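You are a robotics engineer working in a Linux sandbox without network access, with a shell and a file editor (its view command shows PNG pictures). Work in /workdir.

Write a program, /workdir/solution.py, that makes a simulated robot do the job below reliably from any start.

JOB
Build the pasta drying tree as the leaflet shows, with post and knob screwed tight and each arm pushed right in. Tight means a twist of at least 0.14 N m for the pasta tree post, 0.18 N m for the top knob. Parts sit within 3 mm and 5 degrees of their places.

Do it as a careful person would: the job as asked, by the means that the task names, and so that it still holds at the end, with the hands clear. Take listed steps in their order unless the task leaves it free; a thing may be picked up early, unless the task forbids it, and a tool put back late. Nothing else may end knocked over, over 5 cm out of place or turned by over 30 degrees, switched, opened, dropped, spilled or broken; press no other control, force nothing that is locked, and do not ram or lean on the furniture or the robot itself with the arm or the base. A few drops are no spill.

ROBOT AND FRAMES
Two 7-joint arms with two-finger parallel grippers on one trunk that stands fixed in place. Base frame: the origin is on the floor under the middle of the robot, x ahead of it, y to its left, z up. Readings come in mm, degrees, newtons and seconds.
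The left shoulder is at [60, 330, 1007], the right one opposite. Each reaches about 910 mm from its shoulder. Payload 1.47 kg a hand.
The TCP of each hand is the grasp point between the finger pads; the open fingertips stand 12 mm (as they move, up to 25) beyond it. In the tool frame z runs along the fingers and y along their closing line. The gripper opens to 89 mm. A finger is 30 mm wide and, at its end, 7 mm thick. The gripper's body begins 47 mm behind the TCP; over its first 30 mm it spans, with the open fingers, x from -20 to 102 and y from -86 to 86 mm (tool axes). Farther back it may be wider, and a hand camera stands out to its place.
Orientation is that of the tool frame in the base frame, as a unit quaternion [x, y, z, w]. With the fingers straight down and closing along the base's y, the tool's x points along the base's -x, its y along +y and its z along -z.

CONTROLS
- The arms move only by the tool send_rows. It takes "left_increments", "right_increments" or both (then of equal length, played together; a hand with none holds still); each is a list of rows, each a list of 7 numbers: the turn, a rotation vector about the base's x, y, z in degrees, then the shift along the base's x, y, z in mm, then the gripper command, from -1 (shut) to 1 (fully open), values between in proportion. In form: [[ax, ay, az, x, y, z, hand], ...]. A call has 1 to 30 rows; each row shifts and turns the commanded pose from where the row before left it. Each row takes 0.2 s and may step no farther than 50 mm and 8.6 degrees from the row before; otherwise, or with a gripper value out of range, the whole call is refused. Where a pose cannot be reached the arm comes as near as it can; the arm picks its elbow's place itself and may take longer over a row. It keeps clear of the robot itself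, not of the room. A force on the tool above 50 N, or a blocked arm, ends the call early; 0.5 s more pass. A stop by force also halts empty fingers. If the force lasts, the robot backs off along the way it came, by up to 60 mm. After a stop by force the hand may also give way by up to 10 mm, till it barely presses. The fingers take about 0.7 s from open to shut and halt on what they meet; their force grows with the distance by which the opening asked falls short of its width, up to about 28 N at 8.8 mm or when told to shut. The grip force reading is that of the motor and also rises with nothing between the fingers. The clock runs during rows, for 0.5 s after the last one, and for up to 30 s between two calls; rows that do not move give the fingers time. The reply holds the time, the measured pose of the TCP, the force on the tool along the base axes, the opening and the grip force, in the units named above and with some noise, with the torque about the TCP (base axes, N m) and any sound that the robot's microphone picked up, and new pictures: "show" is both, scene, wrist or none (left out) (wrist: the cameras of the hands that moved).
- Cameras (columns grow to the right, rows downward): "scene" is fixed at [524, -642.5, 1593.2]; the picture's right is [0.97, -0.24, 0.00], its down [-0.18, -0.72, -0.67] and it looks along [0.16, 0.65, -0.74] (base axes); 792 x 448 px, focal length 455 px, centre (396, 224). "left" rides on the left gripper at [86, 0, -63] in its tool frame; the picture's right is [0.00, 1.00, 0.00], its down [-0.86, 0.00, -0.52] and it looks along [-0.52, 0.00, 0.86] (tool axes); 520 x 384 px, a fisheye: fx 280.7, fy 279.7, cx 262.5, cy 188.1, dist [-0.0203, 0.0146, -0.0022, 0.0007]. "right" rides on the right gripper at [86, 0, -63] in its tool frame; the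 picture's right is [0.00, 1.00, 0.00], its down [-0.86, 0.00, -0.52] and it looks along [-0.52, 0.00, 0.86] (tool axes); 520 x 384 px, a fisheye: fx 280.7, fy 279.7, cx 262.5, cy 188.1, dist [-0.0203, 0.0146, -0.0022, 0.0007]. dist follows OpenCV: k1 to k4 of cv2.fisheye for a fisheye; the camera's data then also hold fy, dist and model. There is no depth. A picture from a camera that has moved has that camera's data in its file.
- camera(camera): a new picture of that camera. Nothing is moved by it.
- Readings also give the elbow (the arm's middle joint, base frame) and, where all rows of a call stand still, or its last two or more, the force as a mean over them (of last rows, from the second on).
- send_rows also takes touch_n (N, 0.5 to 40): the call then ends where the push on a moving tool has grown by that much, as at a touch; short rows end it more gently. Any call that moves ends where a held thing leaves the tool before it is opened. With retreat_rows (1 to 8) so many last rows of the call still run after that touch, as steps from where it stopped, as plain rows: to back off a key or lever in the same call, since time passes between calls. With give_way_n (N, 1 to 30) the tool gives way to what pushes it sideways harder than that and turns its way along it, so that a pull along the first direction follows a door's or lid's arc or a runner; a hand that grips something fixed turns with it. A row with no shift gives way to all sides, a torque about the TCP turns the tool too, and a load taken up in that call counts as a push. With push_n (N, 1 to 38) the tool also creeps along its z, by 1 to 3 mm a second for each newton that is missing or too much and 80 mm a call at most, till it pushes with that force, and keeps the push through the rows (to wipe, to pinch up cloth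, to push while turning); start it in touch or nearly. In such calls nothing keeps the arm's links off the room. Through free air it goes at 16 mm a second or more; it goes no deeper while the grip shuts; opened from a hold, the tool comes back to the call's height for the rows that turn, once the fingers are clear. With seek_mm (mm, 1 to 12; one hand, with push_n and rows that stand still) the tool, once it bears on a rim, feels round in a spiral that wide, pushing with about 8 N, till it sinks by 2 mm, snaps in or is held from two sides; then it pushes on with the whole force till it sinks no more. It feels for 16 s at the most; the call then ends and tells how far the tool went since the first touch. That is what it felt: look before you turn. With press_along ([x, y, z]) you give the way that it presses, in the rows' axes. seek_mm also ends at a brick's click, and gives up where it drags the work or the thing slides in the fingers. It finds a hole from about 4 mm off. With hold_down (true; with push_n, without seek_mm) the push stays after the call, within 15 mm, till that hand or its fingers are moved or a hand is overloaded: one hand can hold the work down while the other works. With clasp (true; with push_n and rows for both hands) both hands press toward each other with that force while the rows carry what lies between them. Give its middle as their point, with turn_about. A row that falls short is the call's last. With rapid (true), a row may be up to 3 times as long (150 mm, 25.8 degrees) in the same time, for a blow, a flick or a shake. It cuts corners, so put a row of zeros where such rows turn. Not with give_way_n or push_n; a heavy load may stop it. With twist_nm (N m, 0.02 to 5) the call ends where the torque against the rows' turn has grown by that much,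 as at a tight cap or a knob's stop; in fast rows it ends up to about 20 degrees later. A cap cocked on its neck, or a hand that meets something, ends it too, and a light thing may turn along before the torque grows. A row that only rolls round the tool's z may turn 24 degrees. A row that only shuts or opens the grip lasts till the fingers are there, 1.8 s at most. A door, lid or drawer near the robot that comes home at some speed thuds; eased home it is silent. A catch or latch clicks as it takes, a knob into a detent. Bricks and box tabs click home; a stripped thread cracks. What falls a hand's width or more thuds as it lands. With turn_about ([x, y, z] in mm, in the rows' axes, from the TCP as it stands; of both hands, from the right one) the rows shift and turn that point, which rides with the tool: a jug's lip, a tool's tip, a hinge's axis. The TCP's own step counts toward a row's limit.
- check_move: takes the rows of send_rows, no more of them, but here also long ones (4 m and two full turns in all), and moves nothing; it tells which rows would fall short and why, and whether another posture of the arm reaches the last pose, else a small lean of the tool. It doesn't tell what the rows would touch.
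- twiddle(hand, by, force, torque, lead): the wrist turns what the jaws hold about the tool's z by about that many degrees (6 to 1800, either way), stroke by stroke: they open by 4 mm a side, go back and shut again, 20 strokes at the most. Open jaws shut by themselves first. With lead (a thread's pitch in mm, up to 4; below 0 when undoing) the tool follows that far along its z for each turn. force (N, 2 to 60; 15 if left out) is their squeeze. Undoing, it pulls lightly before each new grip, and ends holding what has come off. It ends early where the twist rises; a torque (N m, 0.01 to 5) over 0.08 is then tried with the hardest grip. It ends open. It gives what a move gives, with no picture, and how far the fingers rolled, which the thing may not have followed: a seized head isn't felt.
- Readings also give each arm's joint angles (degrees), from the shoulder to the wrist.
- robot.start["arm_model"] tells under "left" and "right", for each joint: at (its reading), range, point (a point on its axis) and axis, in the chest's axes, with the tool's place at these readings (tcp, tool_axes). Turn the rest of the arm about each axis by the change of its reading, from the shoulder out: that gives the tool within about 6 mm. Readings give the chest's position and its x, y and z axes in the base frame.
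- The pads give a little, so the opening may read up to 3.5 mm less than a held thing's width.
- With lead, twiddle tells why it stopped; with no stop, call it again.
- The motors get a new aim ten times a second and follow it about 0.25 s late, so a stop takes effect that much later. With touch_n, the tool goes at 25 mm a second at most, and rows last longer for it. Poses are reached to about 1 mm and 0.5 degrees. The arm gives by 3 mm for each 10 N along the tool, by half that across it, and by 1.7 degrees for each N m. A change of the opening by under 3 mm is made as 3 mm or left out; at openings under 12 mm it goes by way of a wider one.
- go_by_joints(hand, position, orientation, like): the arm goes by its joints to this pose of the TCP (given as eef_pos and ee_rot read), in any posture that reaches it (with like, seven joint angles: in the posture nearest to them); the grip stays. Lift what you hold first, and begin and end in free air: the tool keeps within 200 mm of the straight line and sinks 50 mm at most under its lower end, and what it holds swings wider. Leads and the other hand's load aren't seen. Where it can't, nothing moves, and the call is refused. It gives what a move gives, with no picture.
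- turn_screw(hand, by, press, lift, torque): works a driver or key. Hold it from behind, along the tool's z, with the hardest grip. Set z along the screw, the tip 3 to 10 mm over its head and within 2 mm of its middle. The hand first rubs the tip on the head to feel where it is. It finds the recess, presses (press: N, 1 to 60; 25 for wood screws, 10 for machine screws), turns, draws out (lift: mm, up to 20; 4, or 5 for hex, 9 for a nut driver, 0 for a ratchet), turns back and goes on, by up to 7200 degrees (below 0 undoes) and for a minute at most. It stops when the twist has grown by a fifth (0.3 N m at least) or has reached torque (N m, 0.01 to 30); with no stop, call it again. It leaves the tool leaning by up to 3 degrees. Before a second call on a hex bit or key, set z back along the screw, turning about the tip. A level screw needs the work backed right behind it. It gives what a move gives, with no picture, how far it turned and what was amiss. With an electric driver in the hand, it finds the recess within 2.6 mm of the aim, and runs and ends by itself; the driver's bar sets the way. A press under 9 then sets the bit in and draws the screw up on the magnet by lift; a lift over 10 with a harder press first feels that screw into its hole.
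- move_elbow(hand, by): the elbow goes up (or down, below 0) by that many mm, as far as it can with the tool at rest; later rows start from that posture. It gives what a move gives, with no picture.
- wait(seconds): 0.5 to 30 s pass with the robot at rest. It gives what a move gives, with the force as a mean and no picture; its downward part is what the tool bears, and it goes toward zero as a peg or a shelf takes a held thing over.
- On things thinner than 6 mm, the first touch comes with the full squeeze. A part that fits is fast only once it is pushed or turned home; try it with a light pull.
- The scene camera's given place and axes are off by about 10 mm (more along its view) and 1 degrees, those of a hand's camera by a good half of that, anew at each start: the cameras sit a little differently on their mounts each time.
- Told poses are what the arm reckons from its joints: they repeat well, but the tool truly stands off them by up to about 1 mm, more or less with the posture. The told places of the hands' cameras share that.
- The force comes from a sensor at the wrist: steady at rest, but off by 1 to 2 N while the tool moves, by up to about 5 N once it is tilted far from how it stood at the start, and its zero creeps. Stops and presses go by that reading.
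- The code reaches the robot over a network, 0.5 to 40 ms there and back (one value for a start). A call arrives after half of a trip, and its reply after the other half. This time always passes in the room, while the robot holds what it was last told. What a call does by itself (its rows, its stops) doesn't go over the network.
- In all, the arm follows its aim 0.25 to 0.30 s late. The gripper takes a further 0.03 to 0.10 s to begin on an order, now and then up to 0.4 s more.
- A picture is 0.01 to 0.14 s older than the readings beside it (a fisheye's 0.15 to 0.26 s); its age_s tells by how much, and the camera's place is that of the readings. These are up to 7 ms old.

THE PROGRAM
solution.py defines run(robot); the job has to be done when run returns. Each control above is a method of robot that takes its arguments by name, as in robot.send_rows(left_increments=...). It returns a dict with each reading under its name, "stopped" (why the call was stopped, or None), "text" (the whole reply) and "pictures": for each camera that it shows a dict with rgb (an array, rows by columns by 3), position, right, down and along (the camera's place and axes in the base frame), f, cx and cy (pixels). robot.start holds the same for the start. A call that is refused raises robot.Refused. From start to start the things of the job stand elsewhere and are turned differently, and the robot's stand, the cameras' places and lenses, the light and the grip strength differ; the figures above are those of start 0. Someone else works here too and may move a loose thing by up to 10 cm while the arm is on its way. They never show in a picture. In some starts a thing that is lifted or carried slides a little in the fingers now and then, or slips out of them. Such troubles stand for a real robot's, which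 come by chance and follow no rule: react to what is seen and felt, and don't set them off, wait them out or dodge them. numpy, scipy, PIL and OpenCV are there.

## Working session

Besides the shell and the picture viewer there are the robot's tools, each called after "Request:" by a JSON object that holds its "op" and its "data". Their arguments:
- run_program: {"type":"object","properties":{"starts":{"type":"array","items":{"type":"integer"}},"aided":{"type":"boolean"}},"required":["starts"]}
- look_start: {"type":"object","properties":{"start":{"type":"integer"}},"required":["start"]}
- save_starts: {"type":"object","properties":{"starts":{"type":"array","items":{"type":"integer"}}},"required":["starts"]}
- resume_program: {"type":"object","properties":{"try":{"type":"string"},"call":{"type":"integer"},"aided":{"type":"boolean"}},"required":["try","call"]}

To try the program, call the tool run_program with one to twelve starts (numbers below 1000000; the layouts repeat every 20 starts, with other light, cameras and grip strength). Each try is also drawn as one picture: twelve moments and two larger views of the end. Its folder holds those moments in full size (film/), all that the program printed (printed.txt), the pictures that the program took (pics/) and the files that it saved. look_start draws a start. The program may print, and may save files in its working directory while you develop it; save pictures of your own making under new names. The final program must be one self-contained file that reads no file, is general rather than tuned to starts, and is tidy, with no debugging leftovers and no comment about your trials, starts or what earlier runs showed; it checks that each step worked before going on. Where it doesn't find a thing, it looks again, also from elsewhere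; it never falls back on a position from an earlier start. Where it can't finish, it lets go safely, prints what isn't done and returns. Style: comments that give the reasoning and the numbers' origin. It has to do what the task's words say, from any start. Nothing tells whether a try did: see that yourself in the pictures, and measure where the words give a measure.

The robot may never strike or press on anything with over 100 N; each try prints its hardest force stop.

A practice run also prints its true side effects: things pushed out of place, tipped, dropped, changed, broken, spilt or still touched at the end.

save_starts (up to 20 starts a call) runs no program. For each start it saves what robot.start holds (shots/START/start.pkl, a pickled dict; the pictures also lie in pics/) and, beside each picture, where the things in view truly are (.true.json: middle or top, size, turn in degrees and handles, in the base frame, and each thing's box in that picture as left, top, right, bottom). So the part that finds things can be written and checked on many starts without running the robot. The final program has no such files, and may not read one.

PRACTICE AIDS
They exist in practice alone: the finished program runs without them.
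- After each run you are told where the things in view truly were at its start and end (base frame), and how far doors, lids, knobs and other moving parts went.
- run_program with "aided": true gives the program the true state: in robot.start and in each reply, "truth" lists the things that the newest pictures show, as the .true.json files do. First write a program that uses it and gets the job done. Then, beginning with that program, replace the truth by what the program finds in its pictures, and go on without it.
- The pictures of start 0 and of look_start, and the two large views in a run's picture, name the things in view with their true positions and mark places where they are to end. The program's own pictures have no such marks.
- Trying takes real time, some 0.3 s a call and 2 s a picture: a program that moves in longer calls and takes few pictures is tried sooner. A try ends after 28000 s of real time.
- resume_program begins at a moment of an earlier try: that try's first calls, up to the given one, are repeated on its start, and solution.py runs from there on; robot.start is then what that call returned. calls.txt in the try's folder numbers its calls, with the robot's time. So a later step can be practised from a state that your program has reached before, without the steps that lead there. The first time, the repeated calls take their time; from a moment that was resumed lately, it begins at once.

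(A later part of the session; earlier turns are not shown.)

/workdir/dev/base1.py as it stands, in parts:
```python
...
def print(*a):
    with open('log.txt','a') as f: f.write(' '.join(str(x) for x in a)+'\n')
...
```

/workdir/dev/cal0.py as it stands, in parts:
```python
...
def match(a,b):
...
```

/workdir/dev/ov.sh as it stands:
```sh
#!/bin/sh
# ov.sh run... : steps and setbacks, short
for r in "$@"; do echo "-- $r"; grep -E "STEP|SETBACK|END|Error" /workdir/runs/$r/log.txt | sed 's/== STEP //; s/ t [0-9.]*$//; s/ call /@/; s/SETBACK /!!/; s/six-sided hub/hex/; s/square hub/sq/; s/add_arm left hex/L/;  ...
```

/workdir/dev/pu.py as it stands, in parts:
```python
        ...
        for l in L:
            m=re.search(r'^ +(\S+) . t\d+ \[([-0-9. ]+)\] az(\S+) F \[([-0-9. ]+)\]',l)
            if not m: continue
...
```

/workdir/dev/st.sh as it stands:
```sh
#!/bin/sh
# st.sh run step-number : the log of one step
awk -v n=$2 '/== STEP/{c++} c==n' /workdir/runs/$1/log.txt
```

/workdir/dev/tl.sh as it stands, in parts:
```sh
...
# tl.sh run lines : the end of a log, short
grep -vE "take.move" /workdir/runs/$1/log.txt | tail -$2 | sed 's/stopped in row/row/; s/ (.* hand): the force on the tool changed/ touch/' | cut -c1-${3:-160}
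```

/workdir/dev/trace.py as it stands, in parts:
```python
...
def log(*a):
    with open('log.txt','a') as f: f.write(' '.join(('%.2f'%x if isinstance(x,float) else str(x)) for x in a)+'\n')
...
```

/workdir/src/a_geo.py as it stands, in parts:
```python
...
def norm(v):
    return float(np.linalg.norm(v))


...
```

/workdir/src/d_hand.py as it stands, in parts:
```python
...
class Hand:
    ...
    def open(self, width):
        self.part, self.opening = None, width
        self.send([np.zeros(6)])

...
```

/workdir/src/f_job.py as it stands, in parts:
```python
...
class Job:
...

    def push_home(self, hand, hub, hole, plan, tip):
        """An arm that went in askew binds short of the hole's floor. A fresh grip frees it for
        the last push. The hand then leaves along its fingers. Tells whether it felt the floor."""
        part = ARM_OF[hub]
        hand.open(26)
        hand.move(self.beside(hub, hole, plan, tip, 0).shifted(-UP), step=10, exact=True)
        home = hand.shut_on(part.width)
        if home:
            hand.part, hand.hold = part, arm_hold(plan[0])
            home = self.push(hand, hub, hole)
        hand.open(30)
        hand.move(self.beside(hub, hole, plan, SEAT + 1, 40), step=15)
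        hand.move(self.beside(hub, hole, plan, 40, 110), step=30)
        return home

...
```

Request:
{"op": "run_program", "data": {"starts": [17,19,35,37,39,22,23,24,27,28,32,33], "aided": true}}

```text
start 17: the program ran to its end; ended at 1562 s after 1114 calls; force stops 1, the hardest at 58 N; side effects: none; picture: runs/038_start17/film.png
truly, at the start (base frame, mm): pasta tree foot middle [725.0, 115.0, 761.0], turned 79.0 degrees; six-sided hub middle [593.0, -129.0, 757.0], turned -88.0 degrees; long drying arm middle [668.0, 514.0, 761.0], turned 0.0 degrees; long drying arm middle [668.0, 479.0, 761.0], turned 0.0 degrees; long drying arm middle [668.0, 444.0, 761.0], turned 0.0 degrees; long drying arm middle [669.0, 409.0, 761.0], turned 0.0 degrees; long drying arm middle [669.0, 374.0, 761.0], turned 0.0 degrees; long drying arm middle [669.0, 339.0, 761.0], turned 0.0 degrees; square hub middle [693.0, -125.0, 757.0], turned -88.0 degrees; short drying arm middle [632.0, -223.0, 761.0], turned 2.0 degrees; short drying arm middle [633.0, -258.0, 761.0], turned 2.0 degrees; short drying arm middle [634.0, -293.0, 761.0], turned 2.0 degrees; short drying arm middle [635.0, -328.0, 761.0], turned 2.0 degrees; spacer sleeve middle [788.0, -121.0, 766.0], turned -88.0 degrees; pasta tree post middle [669.0, 293.0, 766.0], turned -89.0 degrees; top knob middle [791.0, -211.0, 761.0], turned -88.0 degrees
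truly, at the end (base frame, mm): pasta tree foot middle [628.0, -27.0, 771.0], turned 36.0 degrees; six-sided hub middle [627.0, -10.0, 940.0], turned -113.0 degrees; long drying arm middle [567.0, 101.0, 764.0], turned -56.0 degrees; long drying arm middle [657.0, 129.0, 762.0], turned -107.0 degrees; long drying arm middle [516.0, -18.0, 933.0], turned 3.0 degrees; long drying arm middle [736.0, 1.0, 934.0], turned -174.0 degrees; long drying arm middle [582.0, -106.0, 946.0], turned -116.0 degrees; long drying arm middle [691.0, -98.0, 944.0], turned -54.0 degrees; square hub middle [627.0, -3.0, 1010.0], turned -143.0 degrees; short drying arm middle [669.0, -77.0, 749.0], turned 2.0 degrees; short drying arm middle [632.0, -255.0, 761.0], turned 2.0 degrees; short drying arm middle [633.0, -290.0, 761.0], turned 2.0 degrees; short drying arm middle [634.0, -325.0, 761.0], turned 2.0 degrees; spacer sleeve middle [627.0, -6.0, 975.0], turned -127.0 degrees; pasta tree post middle [627.0, -13.0, 907.0], turned -148.0 degrees; top knob middle [627.0, 0.0, 1040.0], turned -128.0 degrees
Gave up: the tree wasn't found again. Not done: short arm 1, short arm 2, short arm 3, short arm 4

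start 19: the program ran to its end; ended at 1932 s after 1351 calls; force stops 0; side effects: none; picture: runs/038_start19/film.png
truly, at the start (base frame, mm): pasta tree foot middle [724.0, 106.0, 761.0], turned -101.0 degrees; six-sided hub middle [650.0, -128.0, 757.0], turned -92.0 degrees; long drying arm middle [729.0, 528.0, 761.0], turned 0.0 degrees; long drying arm middle [729.0, 493.0, 761.0], turned 0.0 degrees; long drying arm middle [729.0, 458.0, 761.0], turned 0.0 degrees; long drying arm middle [730.0, 423.0, 761.0], turned 0.0 degrees; long drying arm middle [730.0, 388.0, 761.0], turned 0.0 degrees; long drying arm middle [730.0, 353.0, 761.0], turned 0.0 degrees; square hub middle [750.0, -132.0, 757.0], turned -92.0 degrees; short drying arm middle [682.0, -225.0, 761.0], turned -2.0 degrees; short drying arm middle [680.0, -260.0, 761.0], turned -2.0 degrees; short drying arm middle [679.0, -295.0, 761.0], turned -2.0 degrees; short drying arm middle [678.0, -330.0, 761.0], turned -2.0 degrees; spacer sleeve middle [845.0, -135.0, 766.0], turned -92.0 degrees; pasta tree post middle [730.0, 307.0, 766.0], turned -90.0 degrees; top knob middle [842.0, -225.0, 761.0], turned -92.0 degrees
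truly, at the end (base frame, mm): pasta tree foot middle [667.0, 44.0, 761.0], turned -103.0 degrees; six-sided hub middle [667.0, 44.0, 931.0], turned -60.0 degrees; long drying arm middle [561.0, 44.0, 928.0], turned 0.0 degrees; long drying arm middle [615.0, 137.0, 928.0], turned -61.0 degrees; long drying arm middle [616.0, -49.0, 928.0], turned 62.0 degrees; long drying arm middle [717.0, -49.0, 927.0], turned -62.0 degrees; long drying arm middle [723.0, 134.0, 928.0], turned -122.0 degrees; long drying arm middle [773.0, 43.0, 928.0], turned -1.0 degrees; square hub middle [667.0, 44.0, 1002.0], turned -91.0 degrees; short drying arm middle [746.0, 43.0, 999.0], turned -1.0 degrees; short drying arm middle [666.0, -35.0, 1000.0], turned 90.0 degrees; short drying arm middle [670.0, 123.0, 999.0], turned 87.0 degrees; short drying arm middle [588.0, 46.0, 999.0], turned -1.0 degrees; spacer sleeve middle [667.0, 44.0, 967.0], turned -76.0 degrees; pasta tree post middle [667.0, 44.0, 898.0], turned -105.0 degrees; top knob middle [667.0, 44.0, 1032.0], turned -93.0 degrees

start 35: the program ran to its end; ended at 2064 s after 1455 calls; force stops 0; side effects: none; picture: runs/038_start35/film.png
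truly, at the start (base frame, mm): pasta tree foot middle [723.0, 46.0, 761.0], turned -76.0 degrees; six-sided hub middle [583.0, -182.0, 757.0], turned -88.0 degrees; long drying arm middle [679.0, 468.0, 761.0], turned -2.0 degrees; long drying arm middle [678.0, 433.0, 761.0], turned -2.0 degrees; long drying arm middle [677.0, 398.0, 761.0], turned -2.0 degrees; long drying arm middle [675.0, 363.0, 761.0], turned -2.0 degrees; long drying arm middle [674.0, 328.0, 761.0], turned -2.0 degrees; long drying arm middle [673.0, 293.0, 761.0], turned -2.0 degrees; square hub middle [683.0, -178.0, 757.0], turned -88.0 degrees; short drying arm middle [621.0, -276.0, 761.0], turned 2.0 degrees; short drying arm middle [622.0, -311.0, 761.0], turned 2.0 degrees; short drying arm middle [623.0, -346.0, 761.0], turned 2.0 degrees; short drying arm middle [625.0, -381.0, 761.0], turned 2.0 degrees; spacer sleeve middle [778.0, -175.0, 766.0], turned -88.0 degrees; pasta tree post middle [672.0, 247.0, 766.0], turned -92.0 degrees; top knob middle [781.0, -265.0, 761.0], turned -88.0 degrees
truly, at the end (base frame, mm): pasta tree foot middle [637.0, 50.0, 761.0], turned -78.0 degrees; six-sided hub middle [638.0, 50.0, 931.0], turned -65.0 degrees; long drying arm middle [532.0, 59.0, 928.0], turned -5.0 degrees; long drying arm middle [594.0, 147.0, 928.0], turned -66.0 degrees; long drying arm middle [576.0, -36.0, 928.0], turned 54.0 degrees; long drying arm middle [700.0, 136.0, 928.0], turned -126.0 degrees; long drying arm middle [680.0, -50.0, 926.0], turned -67.0 degrees; long drying arm middle [744.0, 42.0, 927.0], turned -4.0 degrees; square hub middle [637.0, 50.0, 1002.0], turned -95.0 degrees; short drying arm middle [716.0, 44.0, 999.0], turned -5.0 degrees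; short drying arm middle [645.0, 128.0, 999.0], turned 84.0 degrees; short drying arm middle [629.0, -28.0, 999.0], turned 84.0 degrees; short drying arm middle [559.0, 58.0, 1000.0], turned -6.0 degrees; spacer sleeve middle [637.0, 50.0, 967.0], turned -82.0 degrees; pasta tree post middle [637.0, 50.0, 898.0], turned -112.0 degrees; top knob middle [637.0, 50.0, 1032.0], turned -75.0 degrees

start 37: the program ran to its end; ended at 1691 s after 1218 calls; force stops 0; side effects: none; picture: runs/038_start37/film.png
truly, at the start (base frame, mm): pasta tree foot middle [725.0, 115.0, 761.0], turned 79.0 degrees; six-sided hub middle [593.0, -129.0, 757.0], turned -88.0 degrees; long drying arm middle [668.0, 514.0, 761.0], turned 0.0 degrees; long drying arm middle [668.0, 479.0, 761.0], turned 0.0 degrees; long drying arm middle [668.0, 444.0, 761.0], turned 0.0 degrees; long drying arm middle [669.0, 409.0, 761.0], turned 0.0 degrees; long drying arm middle [669.0, 374.0, 761.0], turned 0.0 degrees; long drying arm middle [669.0, 339.0, 761.0], turned 0.0 degrees; square hub middle [693.0, -125.0, 757.0], turned -88.0 degrees; short drying arm middle [632.0, -223.0, 761.0], turned 2.0 degrees; short drying arm middle [633.0, -258.0, 761.0], turned 2.0 degrees; short drying arm middle [634.0, -293.0, 761.0], turned 2.0 degrees; short drying arm middle [635.0, -328.0, 761.0], turned 2.0 degrees; spacer sleeve middle [788.0, -121.0, 766.0], turned -88.0 degrees; pasta tree post middle [669.0, 293.0, 766.0], turned -89.0 degrees; top knob middle [791.0, -211.0, 761.0], turned -88.0 degrees
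truly, at the end (base frame, mm): pasta tree foot middle [635.0, 43.0, 761.0], turned 90.0 degrees; six-sided hub middle [635.0, 43.0, 931.0], turned -59.0 degrees; long drying arm middle [529.0, 41.0, 928.0], turned 1.0 degrees; long drying arm middle [581.0, 134.0, 928.0], turned -59.0 degrees; long drying arm middle [587.0, -52.0, 928.0], turned 63.0 degrees; long drying arm middle [685.0, 137.0, 928.0], turned -118.0 degrees; long drying arm middle [691.0, -47.0, 928.0], turned -58.0 degrees; long drying arm middle [741.0, 43.0, 928.0], turned 0.0 degrees; square hub middle [635.0, 42.0, 1002.0], turned -89.0 degrees; short drying arm middle [714.0, 44.0, 999.0], turned 1.0 degrees; short drying arm middle [636.0, 121.0, 1000.0], turned 89.0 degrees; short drying arm middle [638.0, -36.0, 1000.0], turned 92.0 degrees; short drying arm middle [557.0, 41.0, 1000.0], turned 1.0 degrees; spacer sleeve middle [635.0, 43.0, 967.0], turned -72.0 degrees; pasta tree post middle [635.0, 43.0, 898.0], turned -93.0 degrees; top knob middle [635.0, 43.0, 1032.0], turned -73.0 degrees

start 39: the program ran to its end; ended at 1768 s after 1261 calls; force stops 0; side effects: none; picture: runs/038_start39/film.png
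truly, at the start (base frame, mm): pasta tree foot middle [724.0, 106.0, 761.0], turned -101.0 degrees; six-sided hub middle [650.0, -128.0, 757.0], turned -92.0 degrees; long drying arm middle [729.0, 528.0, 761.0], turned 0.0 degrees; long drying arm middle [729.0, 493.0, 761.0], turned 0.0 degrees; long drying arm middle [729.0, 458.0, 761.0], turned 0.0 degrees; long drying arm middle [730.0, 423.0, 761.0], turned 0.0 degrees; long drying arm middle [730.0, 388.0, 761.0], turned 0.0 degrees; long drying arm middle [730.0, 353.0, 761.0], turned 0.0 degrees; square hub middle [750.0, -132.0, 757.0], turned -92.0 degrees; short drying arm middle [682.0, -225.0, 761.0], turned -2.0 degrees; short drying arm middle [680.0, -260.0, 761.0], turned -2.0 degrees; short drying arm middle [679.0, -295.0, 761.0], turned -2.0 degrees; short drying arm middle [678.0, -330.0, 761.0], turned -2.0 degrees; spacer sleeve middle [845.0, -135.0, 766.0], turned -92.0 degrees; pasta tree post middle [730.0, 307.0, 766.0], turned -90.0 degrees; top knob middle [842.0, -225.0, 761.0], turned -92.0 degrees
truly, at the end (base frame, mm): pasta tree foot middle [668.0, 46.0, 761.0], turned -100.0 degrees; six-sided hub middle [668.0, 46.0, 931.0], turned -64.0 degrees; long drying arm middle [563.0, 56.0, 928.0], turned -6.0 degrees; long drying arm middle [624.0, 142.0, 928.0], turned -66.0 degrees; long drying arm middle [607.0, -41.0, 928.0], turned 55.0 degrees; long drying arm middle [730.0, 133.0, 928.0], turned -126.0 degrees; long drying arm middle [714.0, -50.0, 928.0], turned -65.0 degrees; long drying arm middle [774.0, 36.0, 927.0], turned -6.0 degrees; square hub middle [668.0, 46.0, 1002.0], turned -94.0 degrees; short drying arm middle [747.0, 42.0, 999.0], turned -3.0 degrees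; short drying arm middle [675.0, 124.0, 1000.0], turned 84.0 degrees; short drying arm middle [662.0, -32.0, 999.0], turned 85.0 degrees; short drying arm middle [590.0, 52.0, 999.0], turned -4.0 degrees; spacer sleeve middle [668.0, 46.0, 967.0], turned -80.0 degrees; pasta tree post middle [668.0, 46.0, 898.0], turned -98.0 degrees; top knob middle [668.0, 46.0, 1032.0], turned -95.0 degrees

start 22: the program ran to its end; ended at 1607 s after 1138 calls; force stops 5, the hardest at 80 N; side effects: pasta foot on the floor; pasta post on the floor; pasta long hub on the floor; pasta long on the floor; pasta long on the floor; pasta long on the floor; picture: runs/038_start22/film.png
truly, at the start (base frame, mm): pasta tree foot middle [689.0, 38.0, 761.0], turned -92.0 degrees; six-sided hub middle [595.0, -165.0, 757.0], turned -90.0 degrees; long drying arm middle [679.0, 480.0, 761.0], turned 4.0 degrees; long drying arm middle [682.0, 445.0, 761.0], turned 4.0 degrees; long drying arm middle [685.0, 410.0, 761.0], turned 4.0 degrees; long drying arm middle [687.0, 375.0, 761.0], turned 4.0 degrees; long drying arm middle [690.0, 341.0, 761.0], turned 4.0 degrees; long drying arm middle [692.0, 306.0, 761.0], turned 4.0 degrees; square hub middle [695.0, -165.0, 757.0], turned -90.0 degrees; short drying arm middle [630.0, -261.0, 761.0], turned 0.0 degrees; short drying arm middle [630.0, -296.0, 761.0], turned 0.0 degrees; short drying arm middle [630.0, -331.0, 761.0], turned 0.0 degrees; short drying arm middle [630.0, -366.0, 761.0], turned 0.0 degrees; spacer sleeve middle [790.0, -165.0, 766.0], turned -90.0 degrees; pasta tree post middle [696.0, 260.0, 766.0], turned -86.0 degrees; top knob middle [790.0, -255.0, 761.0], turned -90.0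 degrees
truly, at the end (base frame, mm): pasta tree foot middle [136.0, -347.0, 97.0], turned -93.0 degrees; six-sided hub middle [299.0, -362.0, 49.0], turned -105.0 degrees; long drying arm middle [150.0, -163.0, 51.0], turned 177.0 degrees; long drying arm middle [157.0, -266.0, 5.0], turned 75.0 degrees; long drying arm middle [290.0, -650.0, 5.0], turned -57.0 degrees; long drying arm middle [-47.0, -399.0, 5.0], turned 97.0 degrees; long drying arm middle [749.0, -1223.0, 5.0], turned -78.0 degrees; long drying arm middle [707.0, -752.0, 5.0], turned -5.0 degrees; short drying arm middle [-693.0, 652.0, 5.0], turned 71.0 degrees; short drying arm middle [625.0, -295.0, 761.0], turned 0.0 degrees; short drying arm middle [604.0, -330.0, 758.0], turned 1.0 degrees; short drying arm middle [620.0, -370.0, 763.0], turned -7.0 degrees; pasta tree post middle [268.0, -359.0, 59.0], turned -91.0 degrees; long pasta arms tray middle [688.0, 365.0, 753.0], turned -86.0 degrees; pasta tree parts tray middle [690.0, -255.0, 750.0], turned -90.0 degrees
Gave up: the tree wasn't found again. Not done: short arm 1, short arm 2, short arm 3, short arm 4

start 23: the program ran to its end; ended at 1790 s after 1303 calls; force stops 0; side effects: none; picture: runs/038_start23/film.png
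truly, at the start (base frame, mm): pasta tree foot middle [691.0, 39.0, 761.0], turned 16.0 degrees; six-sided hub middle [589.0, -173.0, 757.0], turned -87.0 degrees; long drying arm middle [687.0, 485.0, 761.0], turned -1.0 degrees; long drying arm middle [686.0, 450.0, 761.0], turned -1.0 degrees; long drying arm middle [686.0, 415.0, 761.0], turned -1.0 degrees; long drying arm middle [685.0, 380.0, 761.0], turned -1.0 degrees; long drying arm middle [685.0, 345.0, 761.0], turned -1.0 degrees; long drying arm middle [684.0, 310.0, 761.0], turned -1.0 degrees; square hub middle [689.0, -167.0, 757.0], turned -87.0 degrees; short drying arm middle [630.0, -266.0, 761.0], turned 3.0 degrees; short drying arm middle [632.0, -301.0, 761.0], turned 3.0 degrees; short drying arm middle [634.0, -336.0, 761.0], turned 3.0 degrees; short drying arm middle [636.0, -371.0, 761.0], turned 3.0 degrees; spacer sleeve middle [784.0, -161.0, 766.0], turned -87.0 degrees; pasta tree post middle [683.0, 264.0, 766.0], turned -91.0 degrees; top knob middle [789.0, -251.0, 761.0], turned -87.0 degrees
truly, at the end (base frame, mm): pasta tree foot middle [641.0, 42.0, 761.0], turned 2.0 degrees; six-sided hub middle [642.0, 42.0, 931.0], turned -60.0 degrees; long drying arm middle [536.0, 44.0, 928.0], turned -1.0 degrees; long drying arm middle [590.0, 135.0, 928.0], turned -61.0 degrees; long drying arm middle [592.0, -51.0, 928.0], turned 62.0 degrees; long drying arm middle [692.0, 136.0, 928.0], turned -118.0 degrees; long drying arm middle [696.0, -49.0, 928.0], turned -59.0 degrees; long drying arm middle [748.0, 41.0, 928.0], turned -1.0 degrees; square hub middle [642.0, 43.0, 1002.0], turned -90.0 degrees; short drying arm middle [720.0, 43.0, 999.0], turned 0.0 degrees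; short drying arm middle [641.0, 121.0, 999.0], turned 91.0 degrees; short drying arm middle [641.0, -36.0, 999.0], turned 90.0 degrees; short drying arm middle [563.0, 43.0, 1000.0], turned 0.0 degrees; spacer sleeve middle [641.0, 42.0, 967.0], turned -68.0 degrees; pasta tree post middle [641.0, 42.0, 898.0], turned -123.0 degrees; top knob middle [641.0, 42.0, 1032.0], turned -72.0 degrees

start 24: the program ran to its end; ended at 1734 s after 1211 calls; force stops 0; side effects: none; picture: runs/038_start24/film.png
truly, at the start (base frame, mm): pasta tree foot middle [705.0, 92.0, 761.0], turned -74.0 degrees; six-sided hub middle [592.0, -128.0, 757.0], turned -89.0 degrees; long drying arm middle [680.0, 542.0, 761.0], turned 1.0 degrees; long drying arm middle [680.0, 507.0, 761.0], turned 1.0 degrees; long drying arm middle [681.0, 472.0, 761.0], turned 1.0 degrees; long drying arm middle [681.0, 437.0, 761.0], turned 1.0 degrees; long drying arm middle [682.0, 402.0, 761.0], turned 1.0 degrees; long drying arm middle [683.0, 367.0, 761.0], turned 1.0 degrees; square hub middle [692.0, -127.0, 757.0], turned -89.0 degrees; short drying arm middle [628.0, -224.0, 761.0], turned 1.0 degrees; short drying arm middle [628.0, -259.0, 761.0], turned 1.0 degrees; short drying arm middle [628.0, -294.0, 761.0], turned 1.0 degrees; short drying arm middle [629.0, -329.0, 761.0], turned 1.0 degrees; spacer sleeve middle [787.0, -126.0, 766.0], turned -89.0 degrees; pasta tree post middle [683.0, 321.0, 766.0], turned -89.0 degrees; top knob middle [788.0, -216.0, 761.0], turned -89.0 degrees
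truly, at the end (base frame, mm): pasta tree foot middle [639.0, 48.0, 761.0], turned -63.0 degrees; six-sided hub middle [639.0, 48.0, 931.0], turned -59.0 degrees; long drying arm middle [533.0, 44.0, 928.0], turned 3.0 degrees; long drying arm middle [584.0, 139.0, 928.0], turned -58.0 degrees; long drying arm middle [589.0, -46.0, 928.0], turned 62.0 degrees; long drying arm middle [690.0, 141.0, 928.0], turned -119.0 degrees; long drying arm middle [691.0, -44.0, 928.0], turned -61.0 degrees; long drying arm middle [746.0, 53.0, 927.0], turned 3.0 degrees; square hub middle [639.0, 48.0, 1002.0], turned -90.0 degrees; short drying arm middle [718.0, 49.0, 999.0], turned 1.0 degrees; short drying arm middle [638.0, 127.0, 999.0], turned 90.0 degrees; short drying arm middle [640.0, -31.0, 999.0], turned 90.0 degrees; short drying arm middle [560.0, 48.0, 999.0], turned 0.0 degrees; spacer sleeve middle [639.0, 48.0, 967.0], turned -71.0 degrees; pasta tree post middle [639.0, 48.0, 898.0], turned -93.0 degrees; top knob middle [639.0, 48.0, 1032.0], turned -76.0 degrees

start 27: the program ran to its end; ended at 1888 s after 1350 calls; force stops 0; side effects: none; picture: runs/038_start27/film.png
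truly, at the start (base frame, mm): pasta tree foot middle [681.0, -13.0, 761.0], turned -21.0 degrees; six-sided hub middle [588.0, -231.0, 757.0], turned -89.0 degrees; long drying arm middle [673.0, 425.0, 761.0], turned 0.0 degrees; long drying arm middle [673.0, 390.0, 761.0], turned 0.0 degrees; long drying arm middle [673.0, 355.0, 761.0], turned 0.0 degrees; long drying arm middle [673.0, 320.0, 761.0], turned 0.0 degrees; long drying arm middle [673.0, 285.0, 761.0], turned 0.0 degrees; long drying arm middle [672.0, 250.0, 761.0], turned 0.0 degrees; square hub middle [688.0, -230.0, 757.0], turned -89.0 degrees; short drying arm middle [624.0, -326.0, 761.0], turned 1.0 degrees; short drying arm middle [624.0, -361.0, 761.0], turned 1.0 degrees; short drying arm middle [624.0, -396.0, 761.0], turned 1.0 degrees; short drying arm middle [625.0, -431.0, 761.0], turned 1.0 degrees; spacer sleeve middle [783.0, -229.0, 766.0], turned -89.0 degrees; pasta tree post middle [672.0, 204.0, 766.0], turned -90.0 degrees; top knob middle [784.0, -319.0, 761.0], turned -89.0 degrees
truly, at the end (base frame, mm): pasta tree foot middle [709.0, 36.0, 761.0], turned -19.0 degrees; six-sided hub middle [710.0, 36.0, 931.0], turned -66.0 degrees; long drying arm middle [603.0, 49.0, 927.0], turned -7.0 degrees; long drying arm middle [664.0, 137.0, 925.0], turned -66.0 degrees; long drying arm middle [771.0, 128.0, 926.0], turned -123.0 degrees; long drying arm middle [643.0, -54.0, 925.0], turned 53.0 degrees; long drying arm middle [753.0, -65.0, 926.0], turned -67.0 degrees; long drying arm middle [842.0, -65.0, 745.0], turned 12.0 degrees; square hub middle [710.0, 36.0, 1002.0], turned 174.0 degrees; short drying arm middle [720.0, 114.0, 999.0], turned 82.0 degrees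; short drying arm middle [788.0, 25.0, 999.0], turned -8.0 degrees; short drying arm middle [703.0, -42.0, 999.0], turned 86.0 degrees; short drying arm middle [632.0, 44.0, 1000.0], turned -6.0 degrees; spacer sleeve middle [710.0, 36.0, 967.0], turned -71.0 degrees; pasta tree post middle [709.0, 36.0, 898.0], turned -114.0 degrees; top knob middle [709.0, 36.0, 1032.0], turned -70.0 degrees

start 28: the program ran to its end; ended at 1725 s after 1209 calls; force stops 0; side effects: none; picture: runs/038_start28/film.png
truly, at the start (base frame, mm): pasta tree foot middle [641.0, 103.0, 761.0], turned 57.0 degrees; six-sided hub middle [586.0, -128.0, 757.0], turned -87.0 degrees; long drying arm middle [670.0, 540.0, 761.0], turned 3.0 degrees; long drying arm middle [672.0, 505.0, 761.0], turned 3.0 degrees; long drying arm middle [674.0, 470.0, 761.0], turned 3.0 degrees; long drying arm middle [676.0, 435.0, 761.0], turned 3.0 degrees; long drying arm middle [678.0, 400.0, 761.0], turned 3.0 degrees; long drying arm middle [680.0, 365.0, 761.0], turned 3.0 degrees; square hub middle [686.0, -124.0, 757.0], turned -87.0 degrees; short drying arm middle [625.0, -222.0, 761.0], turned 3.0 degrees; short drying arm middle [627.0, -257.0, 761.0], turned 3.0 degrees; short drying arm middle [629.0, -292.0, 761.0], turned 3.0 degrees; short drying arm middle [630.0, -327.0, 761.0], turned 3.0 degrees; spacer sleeve middle [781.0, -119.0, 766.0], turned -87.0 degrees; pasta tree post middle [683.0, 319.0, 766.0], turned -86.0 degrees; top knob middle [785.0, -209.0, 761.0], turned -87.0 degrees
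truly, at the end (base frame, mm): pasta tree foot middle [641.0, 46.0, 761.0], turned 65.0 degrees; six-sided hub middle [641.0, 46.0, 931.0], turned -61.0 degrees; long drying arm middle [535.0, 50.0, 928.0], turned -2.0 degrees; long drying arm middle [590.0, 139.0, 928.0], turned -61.0 degrees; long drying arm middle [589.0, -46.0, 928.0], turned 61.0 degrees; long drying arm middle [696.0, 137.0, 927.0], turned -122.0 degrees; long drying arm middle [693.0, -47.0, 927.0], turned -61.0 degrees; long drying arm middle [747.0, 43.0, 928.0], turned -2.0 degrees; square hub middle [641.0, 46.0, 1002.0], turned -92.0 degrees; short drying arm middle [720.0, 45.0, 999.0], turned -1.0 degrees; short drying arm middle [644.0, 125.0, 999.0], turned 88.0 degrees; short drying arm middle [638.0, -32.0, 999.0], turned 88.0 degrees; short drying arm middle [562.0, 48.0, 1000.0], turned -1.0 degrees; spacer sleeve middle [641.0, 46.0, 967.0], turned -77.0 degrees; pasta tree post middle [641.0, 46.0, 898.0], turned -100.0 degrees; top knob middle [641.0, 46.0, 1032.0], turned -77.0 degrees

start 32: the program ran to its end; ended at 1734 s after 1226 calls; force stops 0; side effects: none; picture: runs/038_start32/film.png
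truly, at the start (base frame, mm): pasta tree foot middle [711.0, -57.0, 761.0], turned 174.0 degrees; six-sided hub middle [637.0, -271.0, 757.0], turned -89.0 degrees; long drying arm middle [734.0, 380.0, 761.0], turned 1.0 degrees; long drying arm middle [734.0, 345.0, 761.0], turned 1.0 degrees; long drying arm middle [735.0, 310.0, 761.0], turned 1.0 degrees; long drying arm middle [735.0, 275.0, 761.0], turned 1.0 degrees; long drying arm middle [735.0, 240.0, 761.0], turned 1.0 degrees; long drying arm middle [736.0, 205.0, 761.0], turned 1.0 degrees; square hub middle [737.0, -270.0, 757.0], turned -89.0 degrees; short drying arm middle [673.0, -366.0, 761.0], turned 1.0 degrees; short drying arm middle [673.0, -401.0, 761.0], turned 1.0 degrees; short drying arm middle [673.0, -436.0, 761.0], turned 1.0 degrees; short drying arm middle [674.0, -471.0, 761.0], turned 1.0 degrees; spacer sleeve middle [832.0, -269.0, 766.0], turned -89.0 degrees; pasta tree post middle [736.0, 158.0, 766.0], turned -89.0 degrees; top knob middle [833.0, -359.0, 761.0], turned -89.0 degrees
truly, at the end (base frame, mm): pasta tree foot middle [656.0, 5.0, 761.0], turned 174.0 degrees; six-sided hub middle [656.0, 5.0, 931.0], turned -65.0 degrees; long drying arm middle [550.0, 13.0, 928.0], turned -4.0 degrees; long drying arm middle [611.0, 101.0, 928.0], turned -65.0 degrees; long drying arm middle [595.0, -82.0, 928.0], turned 55.0 degrees; long drying arm middle [717.0, 92.0, 928.0], turned -125.0 degrees; long drying arm middle [702.0, -90.0, 928.0], turned -64.0 degrees; long drying arm middle [761.0, -8.0, 928.0], turned -7.0 degrees; square hub middle [656.0, 5.0, 1002.0], turned -95.0 degrees; short drying arm middle [735.0, 0.0, 999.0], turned -3.0 degrees; short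 drying arm middle [662.0, 83.0, 999.0], turned 86.0 degrees; short drying arm middle [650.0, -73.0, 999.0], turned 85.0 degrees; short drying arm middle [578.0, 11.0, 1000.0], turned -4.0 degrees; spacer sleeve middle [656.0, 5.0, 967.0], turned -69.0 degrees; pasta tree post middle [656.0, 5.0, 898.0], turned -115.0 degrees; top knob middle [656.0, 5.0, 1032.0], turned -69.0 degrees

start 33: the program ran to its end; ended at 1700 s after 1208 calls; force stops 0; side effects: none; picture: runs/038_start33/film.png
truly, at the start (base frame, mm): pasta tree foot middle [719.0, 98.0, 761.0], turned -170.0 degrees; six-sided hub middle [647.0, -102.0, 757.0], turned -95.0 degrees; long drying arm middle [731.0, 532.0, 761.0], turned -2.0 degrees; long drying arm middle [730.0, 497.0, 761.0], turned -2.0 degrees; long drying arm middle [729.0, 462.0, 761.0], turned -2.0 degrees; long drying arm middle [728.0, 427.0, 761.0], turned -2.0 degrees; long drying arm middle [727.0, 392.0, 761.0], turned -2.0 degrees; long drying arm middle [726.0, 357.0, 761.0], turned -2.0 degrees; square hub middle [746.0, -110.0, 757.0], turned -95.0 degrees; short drying arm middle [674.0, -200.0, 761.0], turned -5.0 degrees; short drying arm middle [671.0, -235.0, 761.0], turned -5.0 degrees; short drying arm middle [668.0, -270.0, 761.0], turned -5.0 degrees; short drying arm middle [665.0, -305.0, 761.0], turned -5.0 degrees; spacer sleeve middle [841.0, -118.0, 766.0], turned -95.0 degrees; pasta tree post middle [724.0, 311.0, 766.0], turned -92.0 degrees; top knob middle [834.0, -207.0, 761.0], turned -95.0 degrees
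truly, at the end (base frame, mm): pasta tree foot middle [656.0, 67.0, 761.0], turned -168.0 degrees; six-sided hub middle [657.0, 66.0, 931.0], turned -65.0 degrees; long drying arm middle [548.0, 77.0, 926.0], turned -6.0 degrees; long drying arm middle [614.0, 164.0, 928.0], turned -67.0 degrees; long drying arm middle [595.0, -20.0, 928.0], turned 54.0 degrees; long drying arm middle [719.0, 152.0, 928.0], turned -126.0 degrees; long drying arm middle [699.0, -31.0, 928.0], turned -67.0 degrees; long drying arm middle [762.0, 58.0, 928.0], turned -4.0 degrees; square hub middle [656.0, 67.0, 1002.0], turned -95.0 degrees; short drying arm middle [735.0, 62.0, 1000.0], turned -3.0 degrees; short drying arm middle [664.0, 145.0, 999.0], turned 84.0 degrees; short drying arm middle [651.0, -11.0, 1000.0], turned 87.0 degrees; short drying arm middle [578.0, 75.0, 1000.0], turned -6.0 degrees; spacer sleeve middle [656.0, 67.0, 967.0], turned -81.0 degrees; pasta tree post middle [656.0, 67.0, 898.0], turned -103.0 degrees; top knob middle [656.0, 67.0, 1032.0], turned -85.0 degrees
```

```bash
cd /workdir && dev/ov.sh 038_start17 038_start22 038_start27 038_start19 038_start35 038_start23 038_start39 038_start33
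```

```text
-- 038_start17
get_ready@0;set_post@40;screw post@76;place_tree@289;hex@308;spacer@340;sq@376;knob@410;align_hubs@444;screw knob@444;place_tree@690;L@706;L@755;L@807;L@856;L@903;L@950;S@1001;!!a short arm didn't go in;!!the right hand met something on its way;S@1059;!!the tree isn't where it was;!!the tree wasn't found again;!!the tree wasn't found again;!!the tree wasn't found again;!!the tree wasn't found again;END cpu 39.63 calls 1114;

-- 038_start22
get_ready@0;set_post@40;screw post@82;place_tree@280;hex@301;spacer@340;sq@376;knob@414;align_hubs@449;screw knob@449;place_tree@696;L@713;L@767;L@822;L@876;L@921;L@967;S@1019;!!a short arm didn't go in;!!the right hand met something on its way;!!the right hand met something on its way;!!the right hand met something on its way;S@1071;!!the tree isn't where it was;!!the right hand met something on its way;!!the right hand met something on its way;!!the tree wasn't found again;!!the tree wasn't found again;!!the tree wasn't found again;!!the tree wasn't found again;END cpu 33.19 calls 1138;

-- 038_start27
get_ready@0;set_post@42;screw post@76;place_tree@270;hex@291;spacer@324;sq@360;knob@400;align_hubs@431;screw knob@431;place_tree@694;L@714;L@768;L@818;L@884;L@930;L@985;S@1045;!!a short arm didn't go in;S@1096;!!the tree isn't where it was;S@1109;S@1170;S@1242;S@1293;END cpu 42.89 calls 1350;

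-- 038_start19
get_ready@0;set_post@40;screw post@78;place_tree@273;hex@292;spacer@340;sq@377;knob@407;align_hubs@444;screw knob@444;!!the tree isn't where it was;screw knob@669;place_tree@727;L@745;L@801;!!the long arm has slid in the fingers;L@840;L@888;L@939;L@988;L@1036;S@1087;S@1140;!!the short arm has slid in the fingers;S@1177;S@1245;S@1307;END cpu 43.52 calls 1351;

-- 038_start35
get_ready@0;set_post@43;screw post@77;place_tree@281;hex@299;spacer@334;sq@378;knob@410;align_hubs@440;screw knob@440;place_tree@699;L@699;L@752;L@801;L@860;L@909;L@956;S@1003;S@1053;!!a short arm didn't go in;S@1180;!!the short arm has slid in the fingers;S@1225;!!a short arm didn't go in;S@1288;S@1350;S@1399;END cpu 40.62 calls 1455;

-- 038_start23
get_ready@0;set_post@39;screw post@77;place_tree@303;hex@321;spacer@358;sq@391;knob@429;align_hubs@469;screw knob@469;place_tree@727;L@746;L@798;L@848;L@896;L@947;L@1020;!!the long arm has slid in the fingers;L@1059;S@1104;S@1155;S@1206;S@1254;END cpu 35.50 calls 1303;

-- 038_start39
get_ready@0;set_post@41;screw post@75;place_tree@266;hex@287;spacer@323;sq@359;knob@396;align_hubs@428;screw knob@428;place_tree@682;L@682;L@745;L@801;L@854;L@934;L@1005;S@1055;S@1111;S@1160;S@1211;END cpu 38.71 calls 1261;

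-- 038_start33
get_ready@0;set_post@42;screw post@82;place_tree@276;hex@297;spacer@334;sq@368;knob@402;align_hubs@452;screw knob@452;place_tree@699;L@699;L@756;L@809;L@855;L@908;L@958;S@1001;S@1056;S@1104;S@1156;END cpu 34.58 calls 1208;
```

```bash
cd /workdir && dev/st.sh 038_start22 18 | grep -v "take.move\|refit" | sed 's/stopped in row/row/' | cut -c1-190 | head -60
```

```text
== STEP add_arm right square hub call 1019 t 1422.90
   park.move l t1425 [ 540.6  419.6 1084.9] az-0.3 F [ 0.2  0.2 -0.4] Tz-0.03 g88.7 J -6 -20 -5 129 7 39 -16 
   rise.move r t1426 [ 539.1 -420.  1115. ] az0.1 F [ 0.  -0.3 -0.2] Tz0.03 g52.7 J -6 -20 -5 124 6 45 -15 
   look_down.move r t1430 [ 687.7  -31.7 1092.7] az32.5 F [ 0.2 -0.1  0.5] Tz0.03 g88.7 J 22 20 2 81 3 47 -9 
LOOK 097_look_down t1431 call 1024
   TRUE foot [640  40 761] y-87 t0; six- [640  40 931] y-59 t0; L r106.1 z929 y2; L r106.3 z928 y-59; L r105.2 z928 y61; L r106.9 z928 y-118; L r106.2 z928 y-61; L r106.0 z928 y0; squa [ 640
   locate True by [-2.3  1.2] -0.0 err [-0.5  1.2] 0.9 s 0.80
   look_round.move r t1433 [ 594.6 -273.1 1070.1] az-0.2 F [ 0.2 -0.6 -0.1] Tz0.05 g88.7 J 13 -5 -6 113 -4 50 9 
LOOK 098_look_round t1434 call 1027
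   TRUE foot [640  40 761] y-87 t0; six- [640  40 931] y-59 t0; L r106.1 z929 y2; L r106.3 z928 y-59; L r105.2 z928 y61; L r106.9 z928 y-118; L r106.2 z928 y-61; L r106.0 z928 y0; squa [ 640
   find short arm 4 [1.4 1.5 1.4 1.5]
   pick.move r t1436 [ 630.6 -259.4  829.8] az-0.0 F [ 0.  -0.5  0.4] Tz0.05 g23.6 J 14 20 -7 126 -5 9 13 
LOOK 099_take t1437 call 1030
   take.feel r t1444 [ 630.4 -260.3  773.8] az-0.1 F [ 0.2 -0.7  0.1] Tz0.06 g23.6 J 14 28 -7 126 -5 0 14 
LOOK 100_take t1445 call 1038
   take.shut_on r t1446 [ 629.3 -260.   774.7] az-0.0 F [-0.2 -0.6  0.3] Tz0.07 g9.6 J 14 27 -7 126 -5 1 14 
   pick.move r t1451 [ 629.7 -260.  1001.5] az0.2 F [-0.2 -0.5  0.2] Tz0.04 g9.6 J 12 4 -4 114 -3 39 9 
   show.move r t1452 [ 680.2 -330.5 1019.4] az0.1 F [ 0.  -0.4  0.3] Tz0.06 g9.6 J 6 7 -7 111 1 29 -1 
   show.move l t1456 [ 639.4 -134.  1183.2] az0.5 F [ 0.7  0.3 -0.1] Tz-0.10 g88.7 J 21 20 19 83 17 23 38 
LOOK 101_show t1458 call 1046
   TRUE foot [640  40 761] y-87 t0; six- [640  40 931] y-59 t0; L r106.1 z929 y2; L r106.3 z928 y-59; L r105.2 z928 y61; L r106.9 z928 y-118; L r106.2 z928 y-61; L r106.0 z928 y0; squa [ 640
   park.move l t1462 [ 539.5  419.5 1085.5] az-0.2 F [ 0.1  0.5 -0.5] Tz-0.06 g88.7 J -6 -20 -5 129 7 40 -16 
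   HOLD short arm seen-believed [3.9 3.6 3.4] [ 3.3 -0.9 -1.2] true-believed [ 0.3 -0.6  0.4] s 0.99 
   rise.move r t1463 [ 679.9 -330.1 1084.6] az-0.0 F [ 0.3 -0.3  0.1] Tz0.03 g9.6 J 6 5 -7 103 0 39 0 
   come_down.move r t1466 [ 615.3  -94.7 1046.8] az-0.1 F [-0.1  0.   1.7] Tz-0.01 g9.6 J 8 5 0 120 96 52 -40 
LOOK 102_insert t1467 call 1051
   held-true [-0.8  0.4  0.4] ztop [1036.0, 1048.0] tilt 83 yaw 0.00
   TRUE foot [640  40 761] y-87 t0; six- [640  40 931] y-59 t0; L r106.1 z929 y2; L r106.3 z928 y-59; L r105.2 z928 y61; L r106.9 z928 y-118; L r106.2 z928 y-61; L r106.0 z928 y0; squa [ 640
   locate True by [ 0.4 -0. ] 0.0 err [-0.1  1.2] 0.9 s 0.79
   insert.move r t1470 [ 749.6   28.3 1006.9] az1.1 F [-0.3 -0.3  2.1] Tz-0.02 g9.6 J 18 38 1 81 97 42 -34 
   enter.move r t1471 [ 737.6   27.9 1004.8] az-1.1 F [ 0.2 -0.2  1.6] Tz0.04 g9.6 J 18 35 1 84 97 42 -34 
   enter.move r t1472 [ 737.9   27.9 1005.6] az0.2 F [-0.1  0.   1.5] Tz0.00 g9.6 J 18 36 1 84 98 42 -34 
   push.worm r t1478 [ 722.8   28.5 1004.3] az0.5 F [ 0.2 -0.2  1.8] Tz0.03 g9.6 J 15 34 4 89 104 45 -41 
   push.worm r t1482 [ 717.7   28.  1005.4] az0.4 F [ 2.2 -0.7  1.5] Tz0.06 g9.6 J 18 32 2 90 102 42 -39 STOP row 16 (right hand): the force on the tool change
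   push.worm r t1484 [ 716.2   26.5 1005.4] az0.7 F [3.6 0.2 1.1] Tz-0.04 g9.6 J 15 33 4 91 108 47 -43 STOP row 8 (right hand): the force on the tool changed
   push.worm r t1487 [ 712.8   26.8 1006.5] az2.7 F [ 3.9 -0.1  1.5] Tz-0.01 g9.6 J 14 32 5 92 110 48 -45 STOP row 10 (right hand): the force on the tool change
   push.worm r t1490 [ 709.6   26.8 1008.6] az1.5 F [4.  0.  1.4] Tz0.02 g9.6 J 15 31 4 92 106 45 -43 STOP row 11 (right hand): the force on the tool change
   push.worm r t1491 [ 708.3   26.7 1009.6] az1.8 F [4.7 0.4 2.1] Tz-0.05 g9.6 J 15 30 4 93 105 44 -42 
   enter.shift r t1493 [ 734.4   28.6 1008.8] az1.2 F [-3.1 -0.9 -1.2] Tz0.11 g9.6 J 15 35 3 85 102 45 -38 
   enter.shift r t1494 [ 749.8   29.1 1008.7] az1.2 F [-2.1  0.  -3.1] Tz0.09 g9.6 J 16 38 3 81 100 45 -36 
SETBACK a short arm didn't go in
   rise.move r t1496 [ 750.    28.  1086.4] az0.2 F [-0.2  0.  -8.3] Tz0.03 g10.5 J 16 33 2 78 94 44 -25 
   park.move r t1499 [ 539.2 -419.8 1088.4] az0.2 F [ 0.7  1.8 -1.4] Tz-0.01 g9.9 J 0 -20 -11 128 3 41 -13  heard: thud, thud, thud, thud
   put_back.move r t1502 [ 646.5 -261.5 1022.8] az0.5 F [ 0.2 -1.7 -3.6] Tz0.17 g11.5 J 5 7 1 105 -2 47 8 STOP row 10 (right hand): the force on the tool passed
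SETBACK the right hand met something on its way
   rise.move r t1503 [ 649.  -260.  1083.3] az0.2 F [  0.   -1.  -11.3] Tz0.04 g9.3 J 5 5 2 98 -2 54 8 
   park.move r t1504 [ 539.7 -419.5 1087.5] az0.1 F [ 0.6 -0.3 -9.1] Tz0.05 g9.3 J -1 -20 -10 129 4 40 -14 
   put_back.move r t1507 [ 643.1 -259.5 1023.5] az0.7 F [ 0.3 -1.5 -7.9] Tz0.04 g9.6 J 3 4 4 110 -3 42 9 STOP row 10 (right hand): the force on the tool passed
SETBACK the right hand met something on its way
   rise.move r t1508 [ 642.3 -257.6 1084.9] az0.7 F [-0.8 -0.6 -9.4] Tz0.04 g9.3 J 3 3 4 101 -3 52 8 
   park.move r t1510 [ 540.4 -421.1 1086.1] az-0.3 F [ 0.3 -0.9 -8.9] Tz0.07 g9.3 J -3 -19 -8 128 5 41 -14 
   put_back.move r t1512 [ 650.5 -255.6 1024. ] az1.3 F [-0.7 -1.3 -8.5] Tz0.08 g9.3 J 2 6 5 108 -4 41 9 STOP row 10 (right hand): the force on the tool passed
SETBACK the right hand met something on its way
```

```bash
cd /workdir && cat > dev/pf.py <<'EOF'
# pushes: progress and residual force along the way. usage: pf.py side(l/r) runs...
import re,sys,numpy as np,glob
def V(l): return [np.array(x.split(),float) for x in re.findall(r'\[([-0-9. ]+)\]',l)[:2]]
for run in sys.argv[2:]:
  for f in sorted(glob.glob('runs/%s/log.txt'%run)):
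    L=[l for l in open(f) if re.match(r'   \S+ [lr] t\d',l) or 'STEP' in l]; step=0; i=0; out=[]
    while i<len(L):
        l=L[i]
        if 'STEP' in l:
            if out: print(f[5:-8].replace('_start','/'),step,' '.join(out))
            out=[]; step+=1
        if 'push.worm '+sys.argv[1] in l:
            j=i
            while 'push.worm' in L[j]: j+=1
            p0,f0=V(L[i-1]); pe,_=V(L[j-1]); w=(pe-p0)*[1,1,0]; w/=np.linalg.norm(w)+1e-9
            out.append(('H' if 'push_home' in L[i-1] else 'E')+'['+' '.join('%.0f%s%.1f'%((V(x)[0]-p0)@w,'!' if 'STOP' in x else '/',-(V(x)[1]-f0)@w) for x in L[i:j])+']')
            i=j; continue
        i+=1
    if out: print(f[5:-8].replace('_start','/'),step,' '.join(out))
EOF
python dev/pf.py r '038_*' | cut -c1-260
```

```text
038/17 18 E[15/0.2 20!3.1 24!3.6 28!3.4 30/3.7]
038/19 20 E[15/0.6 21!1.5 21!1.9] H[1!0.7]
038/19 22 E[7!-0.4 20/1.6 20!1.5] H[0!0.6] H[0!0.4]
038/19 23 E[6!-0.1 7!-0.4] E[5!0.8 6!1.0] E[7!-0.4 20/2.2 21!3.4] H[1!0.2]
038/19 24 E[15/0.1 19!1.0 19!0.4] H[0!0.3]
038/22 18 E[15/0.3 20!2.3 22!3.7 25!4.0 28!4.1 30/4.8]
038/23 19 E[15/0.4 20!1.1 20!0.9] H[1!0.5]
038/23 20 E[15/0.0 19!0.7 20!2.2] H[1!0.5]
038/23 21 E[15/0.7 17!0.0 21!0.8 21!1.4] H[0!0.9]
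038/23 22 E[15/-0.1 20!0.9 19!0.6] H[0!-0.2]
038/24 18 E[14/0.5 20!1.6 20!1.7] H[1!0.8]
038/24 19 E[14/-0.3 21!1.1 21!1.8] H[0!1.3]
038/24 20 E[16/-0.2 21!-0.3 21!0.4] H[1!1.3]
038/24 21 E[15/-0.0 20!0.7 20!1.0] H[1!0.1]
038/27 18 E[8!0.2 21!2.7 23!4.1 25!3.5 26!3.4 28!3.4]
038/27 20 E[15/-0.2 20!0.5 20!0.9] H[0!-0.1]
038/27 21 E[10!-0.2 16!-0.0 17!-0.1] H[1!0.1] H[3!0.6 3!0.9]
038/27 22 E[12!-0.5 17!-0.2 20!0.9 20!0.4] H[1!0.1]
038/27 23 E[7!-0.8 10!-0.2 10!-0.2] E[4!2.4 11!-0.5 19!-0.1 19!0.2] H[0!0.8]
038/28 18 E[16/0.1 20!2.2 20!2.4] H[0!0.9]
038/28 19 E[15/0.2 21!1.1 21!1.3] H[0!0.6]
038/28 20 E[15/-0.1 20!0.6 20!0.9] H[0!0.6]
038/28 21 E[15/-0.0 21!1.1 21!2.6] H[1!-0.0]
038/32 18 E[6!0.4 10!0.0 11!0.1 20!0.5 20!1.5] H[0!0.0]
038/32 19 E[15/0.0 20!0.1 21!1.1] H[1!-0.6]
038/32 20 E[15/0.2 18!0.0 20!2.4 20!0.9] H[1!0.2]
038/32 21 E[16/0.1 20!0.0 20!0.8] H[0!1.6]
038/33 18 E[11!0.2 20!1.0 20!2.1] H[1!1.8]
038/33 19 E[15/0.1 21!2.1 21!3.4] H[1!0.1]
038/33 20 E[10!0.3 13!-0.4 14!0.2 18!2.0 18!2.4] H[1!0.2]
038/33 21 E[10!-0.3 11!-0.1 17!-0.5 18!2.4 19!3.2] H[1!0.3]
038/35 18 E[6!0.3 14!-0.5 20!-0.1 20!1.2] H[1!0.4]
038/35 19 E[5!1.1 5!1.5] E[5!1.0 5!2.0] E[5!1.5 5!2.2] E[4!0.5 5!1.8] E[4!1.5 5!2.5] E[5!1.2 6!1.6] E[5!1.0 5!1.2] E[5!0.9 5!1.9] E[5!1.1 5!2.3] E[4!1.3 4!2.2] E[5!0.8 5!1.2] E[5!2.6 5!1.7] E[4!1.1 4!1.3] E[4!0.2 4!1.3] E[6!0.5 7!0.5]
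038/35 21 E[7!0.2 20/2.9 22!3.5 25!4.2 30/4.3]
038/35 22 E[14!0.0 15!-0.1 20!2.2 19!2.5] H[0!0.3]
038/35 23 E[15/1.2 19!1.1 19!1.7] H[1!0.3]
038/35 24 E[10!-1.0 19!-0.2 19!0.5] H[1!-0.2]
038/37 18 E[15/0.1 20!1.0 21!0.9] H[0!-0.4]
038/37 19 E[6!1.9 20/2.6 23!2.9 21!1.8] H[0!1.1]
038/37 20 E[15/-0.3 20!1.0 20!2.3] H[1!1.9]
038/37 21 E[15/0.2 19!1.1 19!0.9] H[1!-0.2]
038/39 18 E[15/0.2 20!0.4 20!0.6] H[0!1.2]
038/39 19 E[14/0.7 20!2.2 21!3.0] H[1!2.4]
038/39 20 E[15!0.1 21!2.1 21!3.4] H[0!0.4]
038/39 21 E[6!1.0 17!0.1 20!0.8 20!1.6] H[1!0.7]
```

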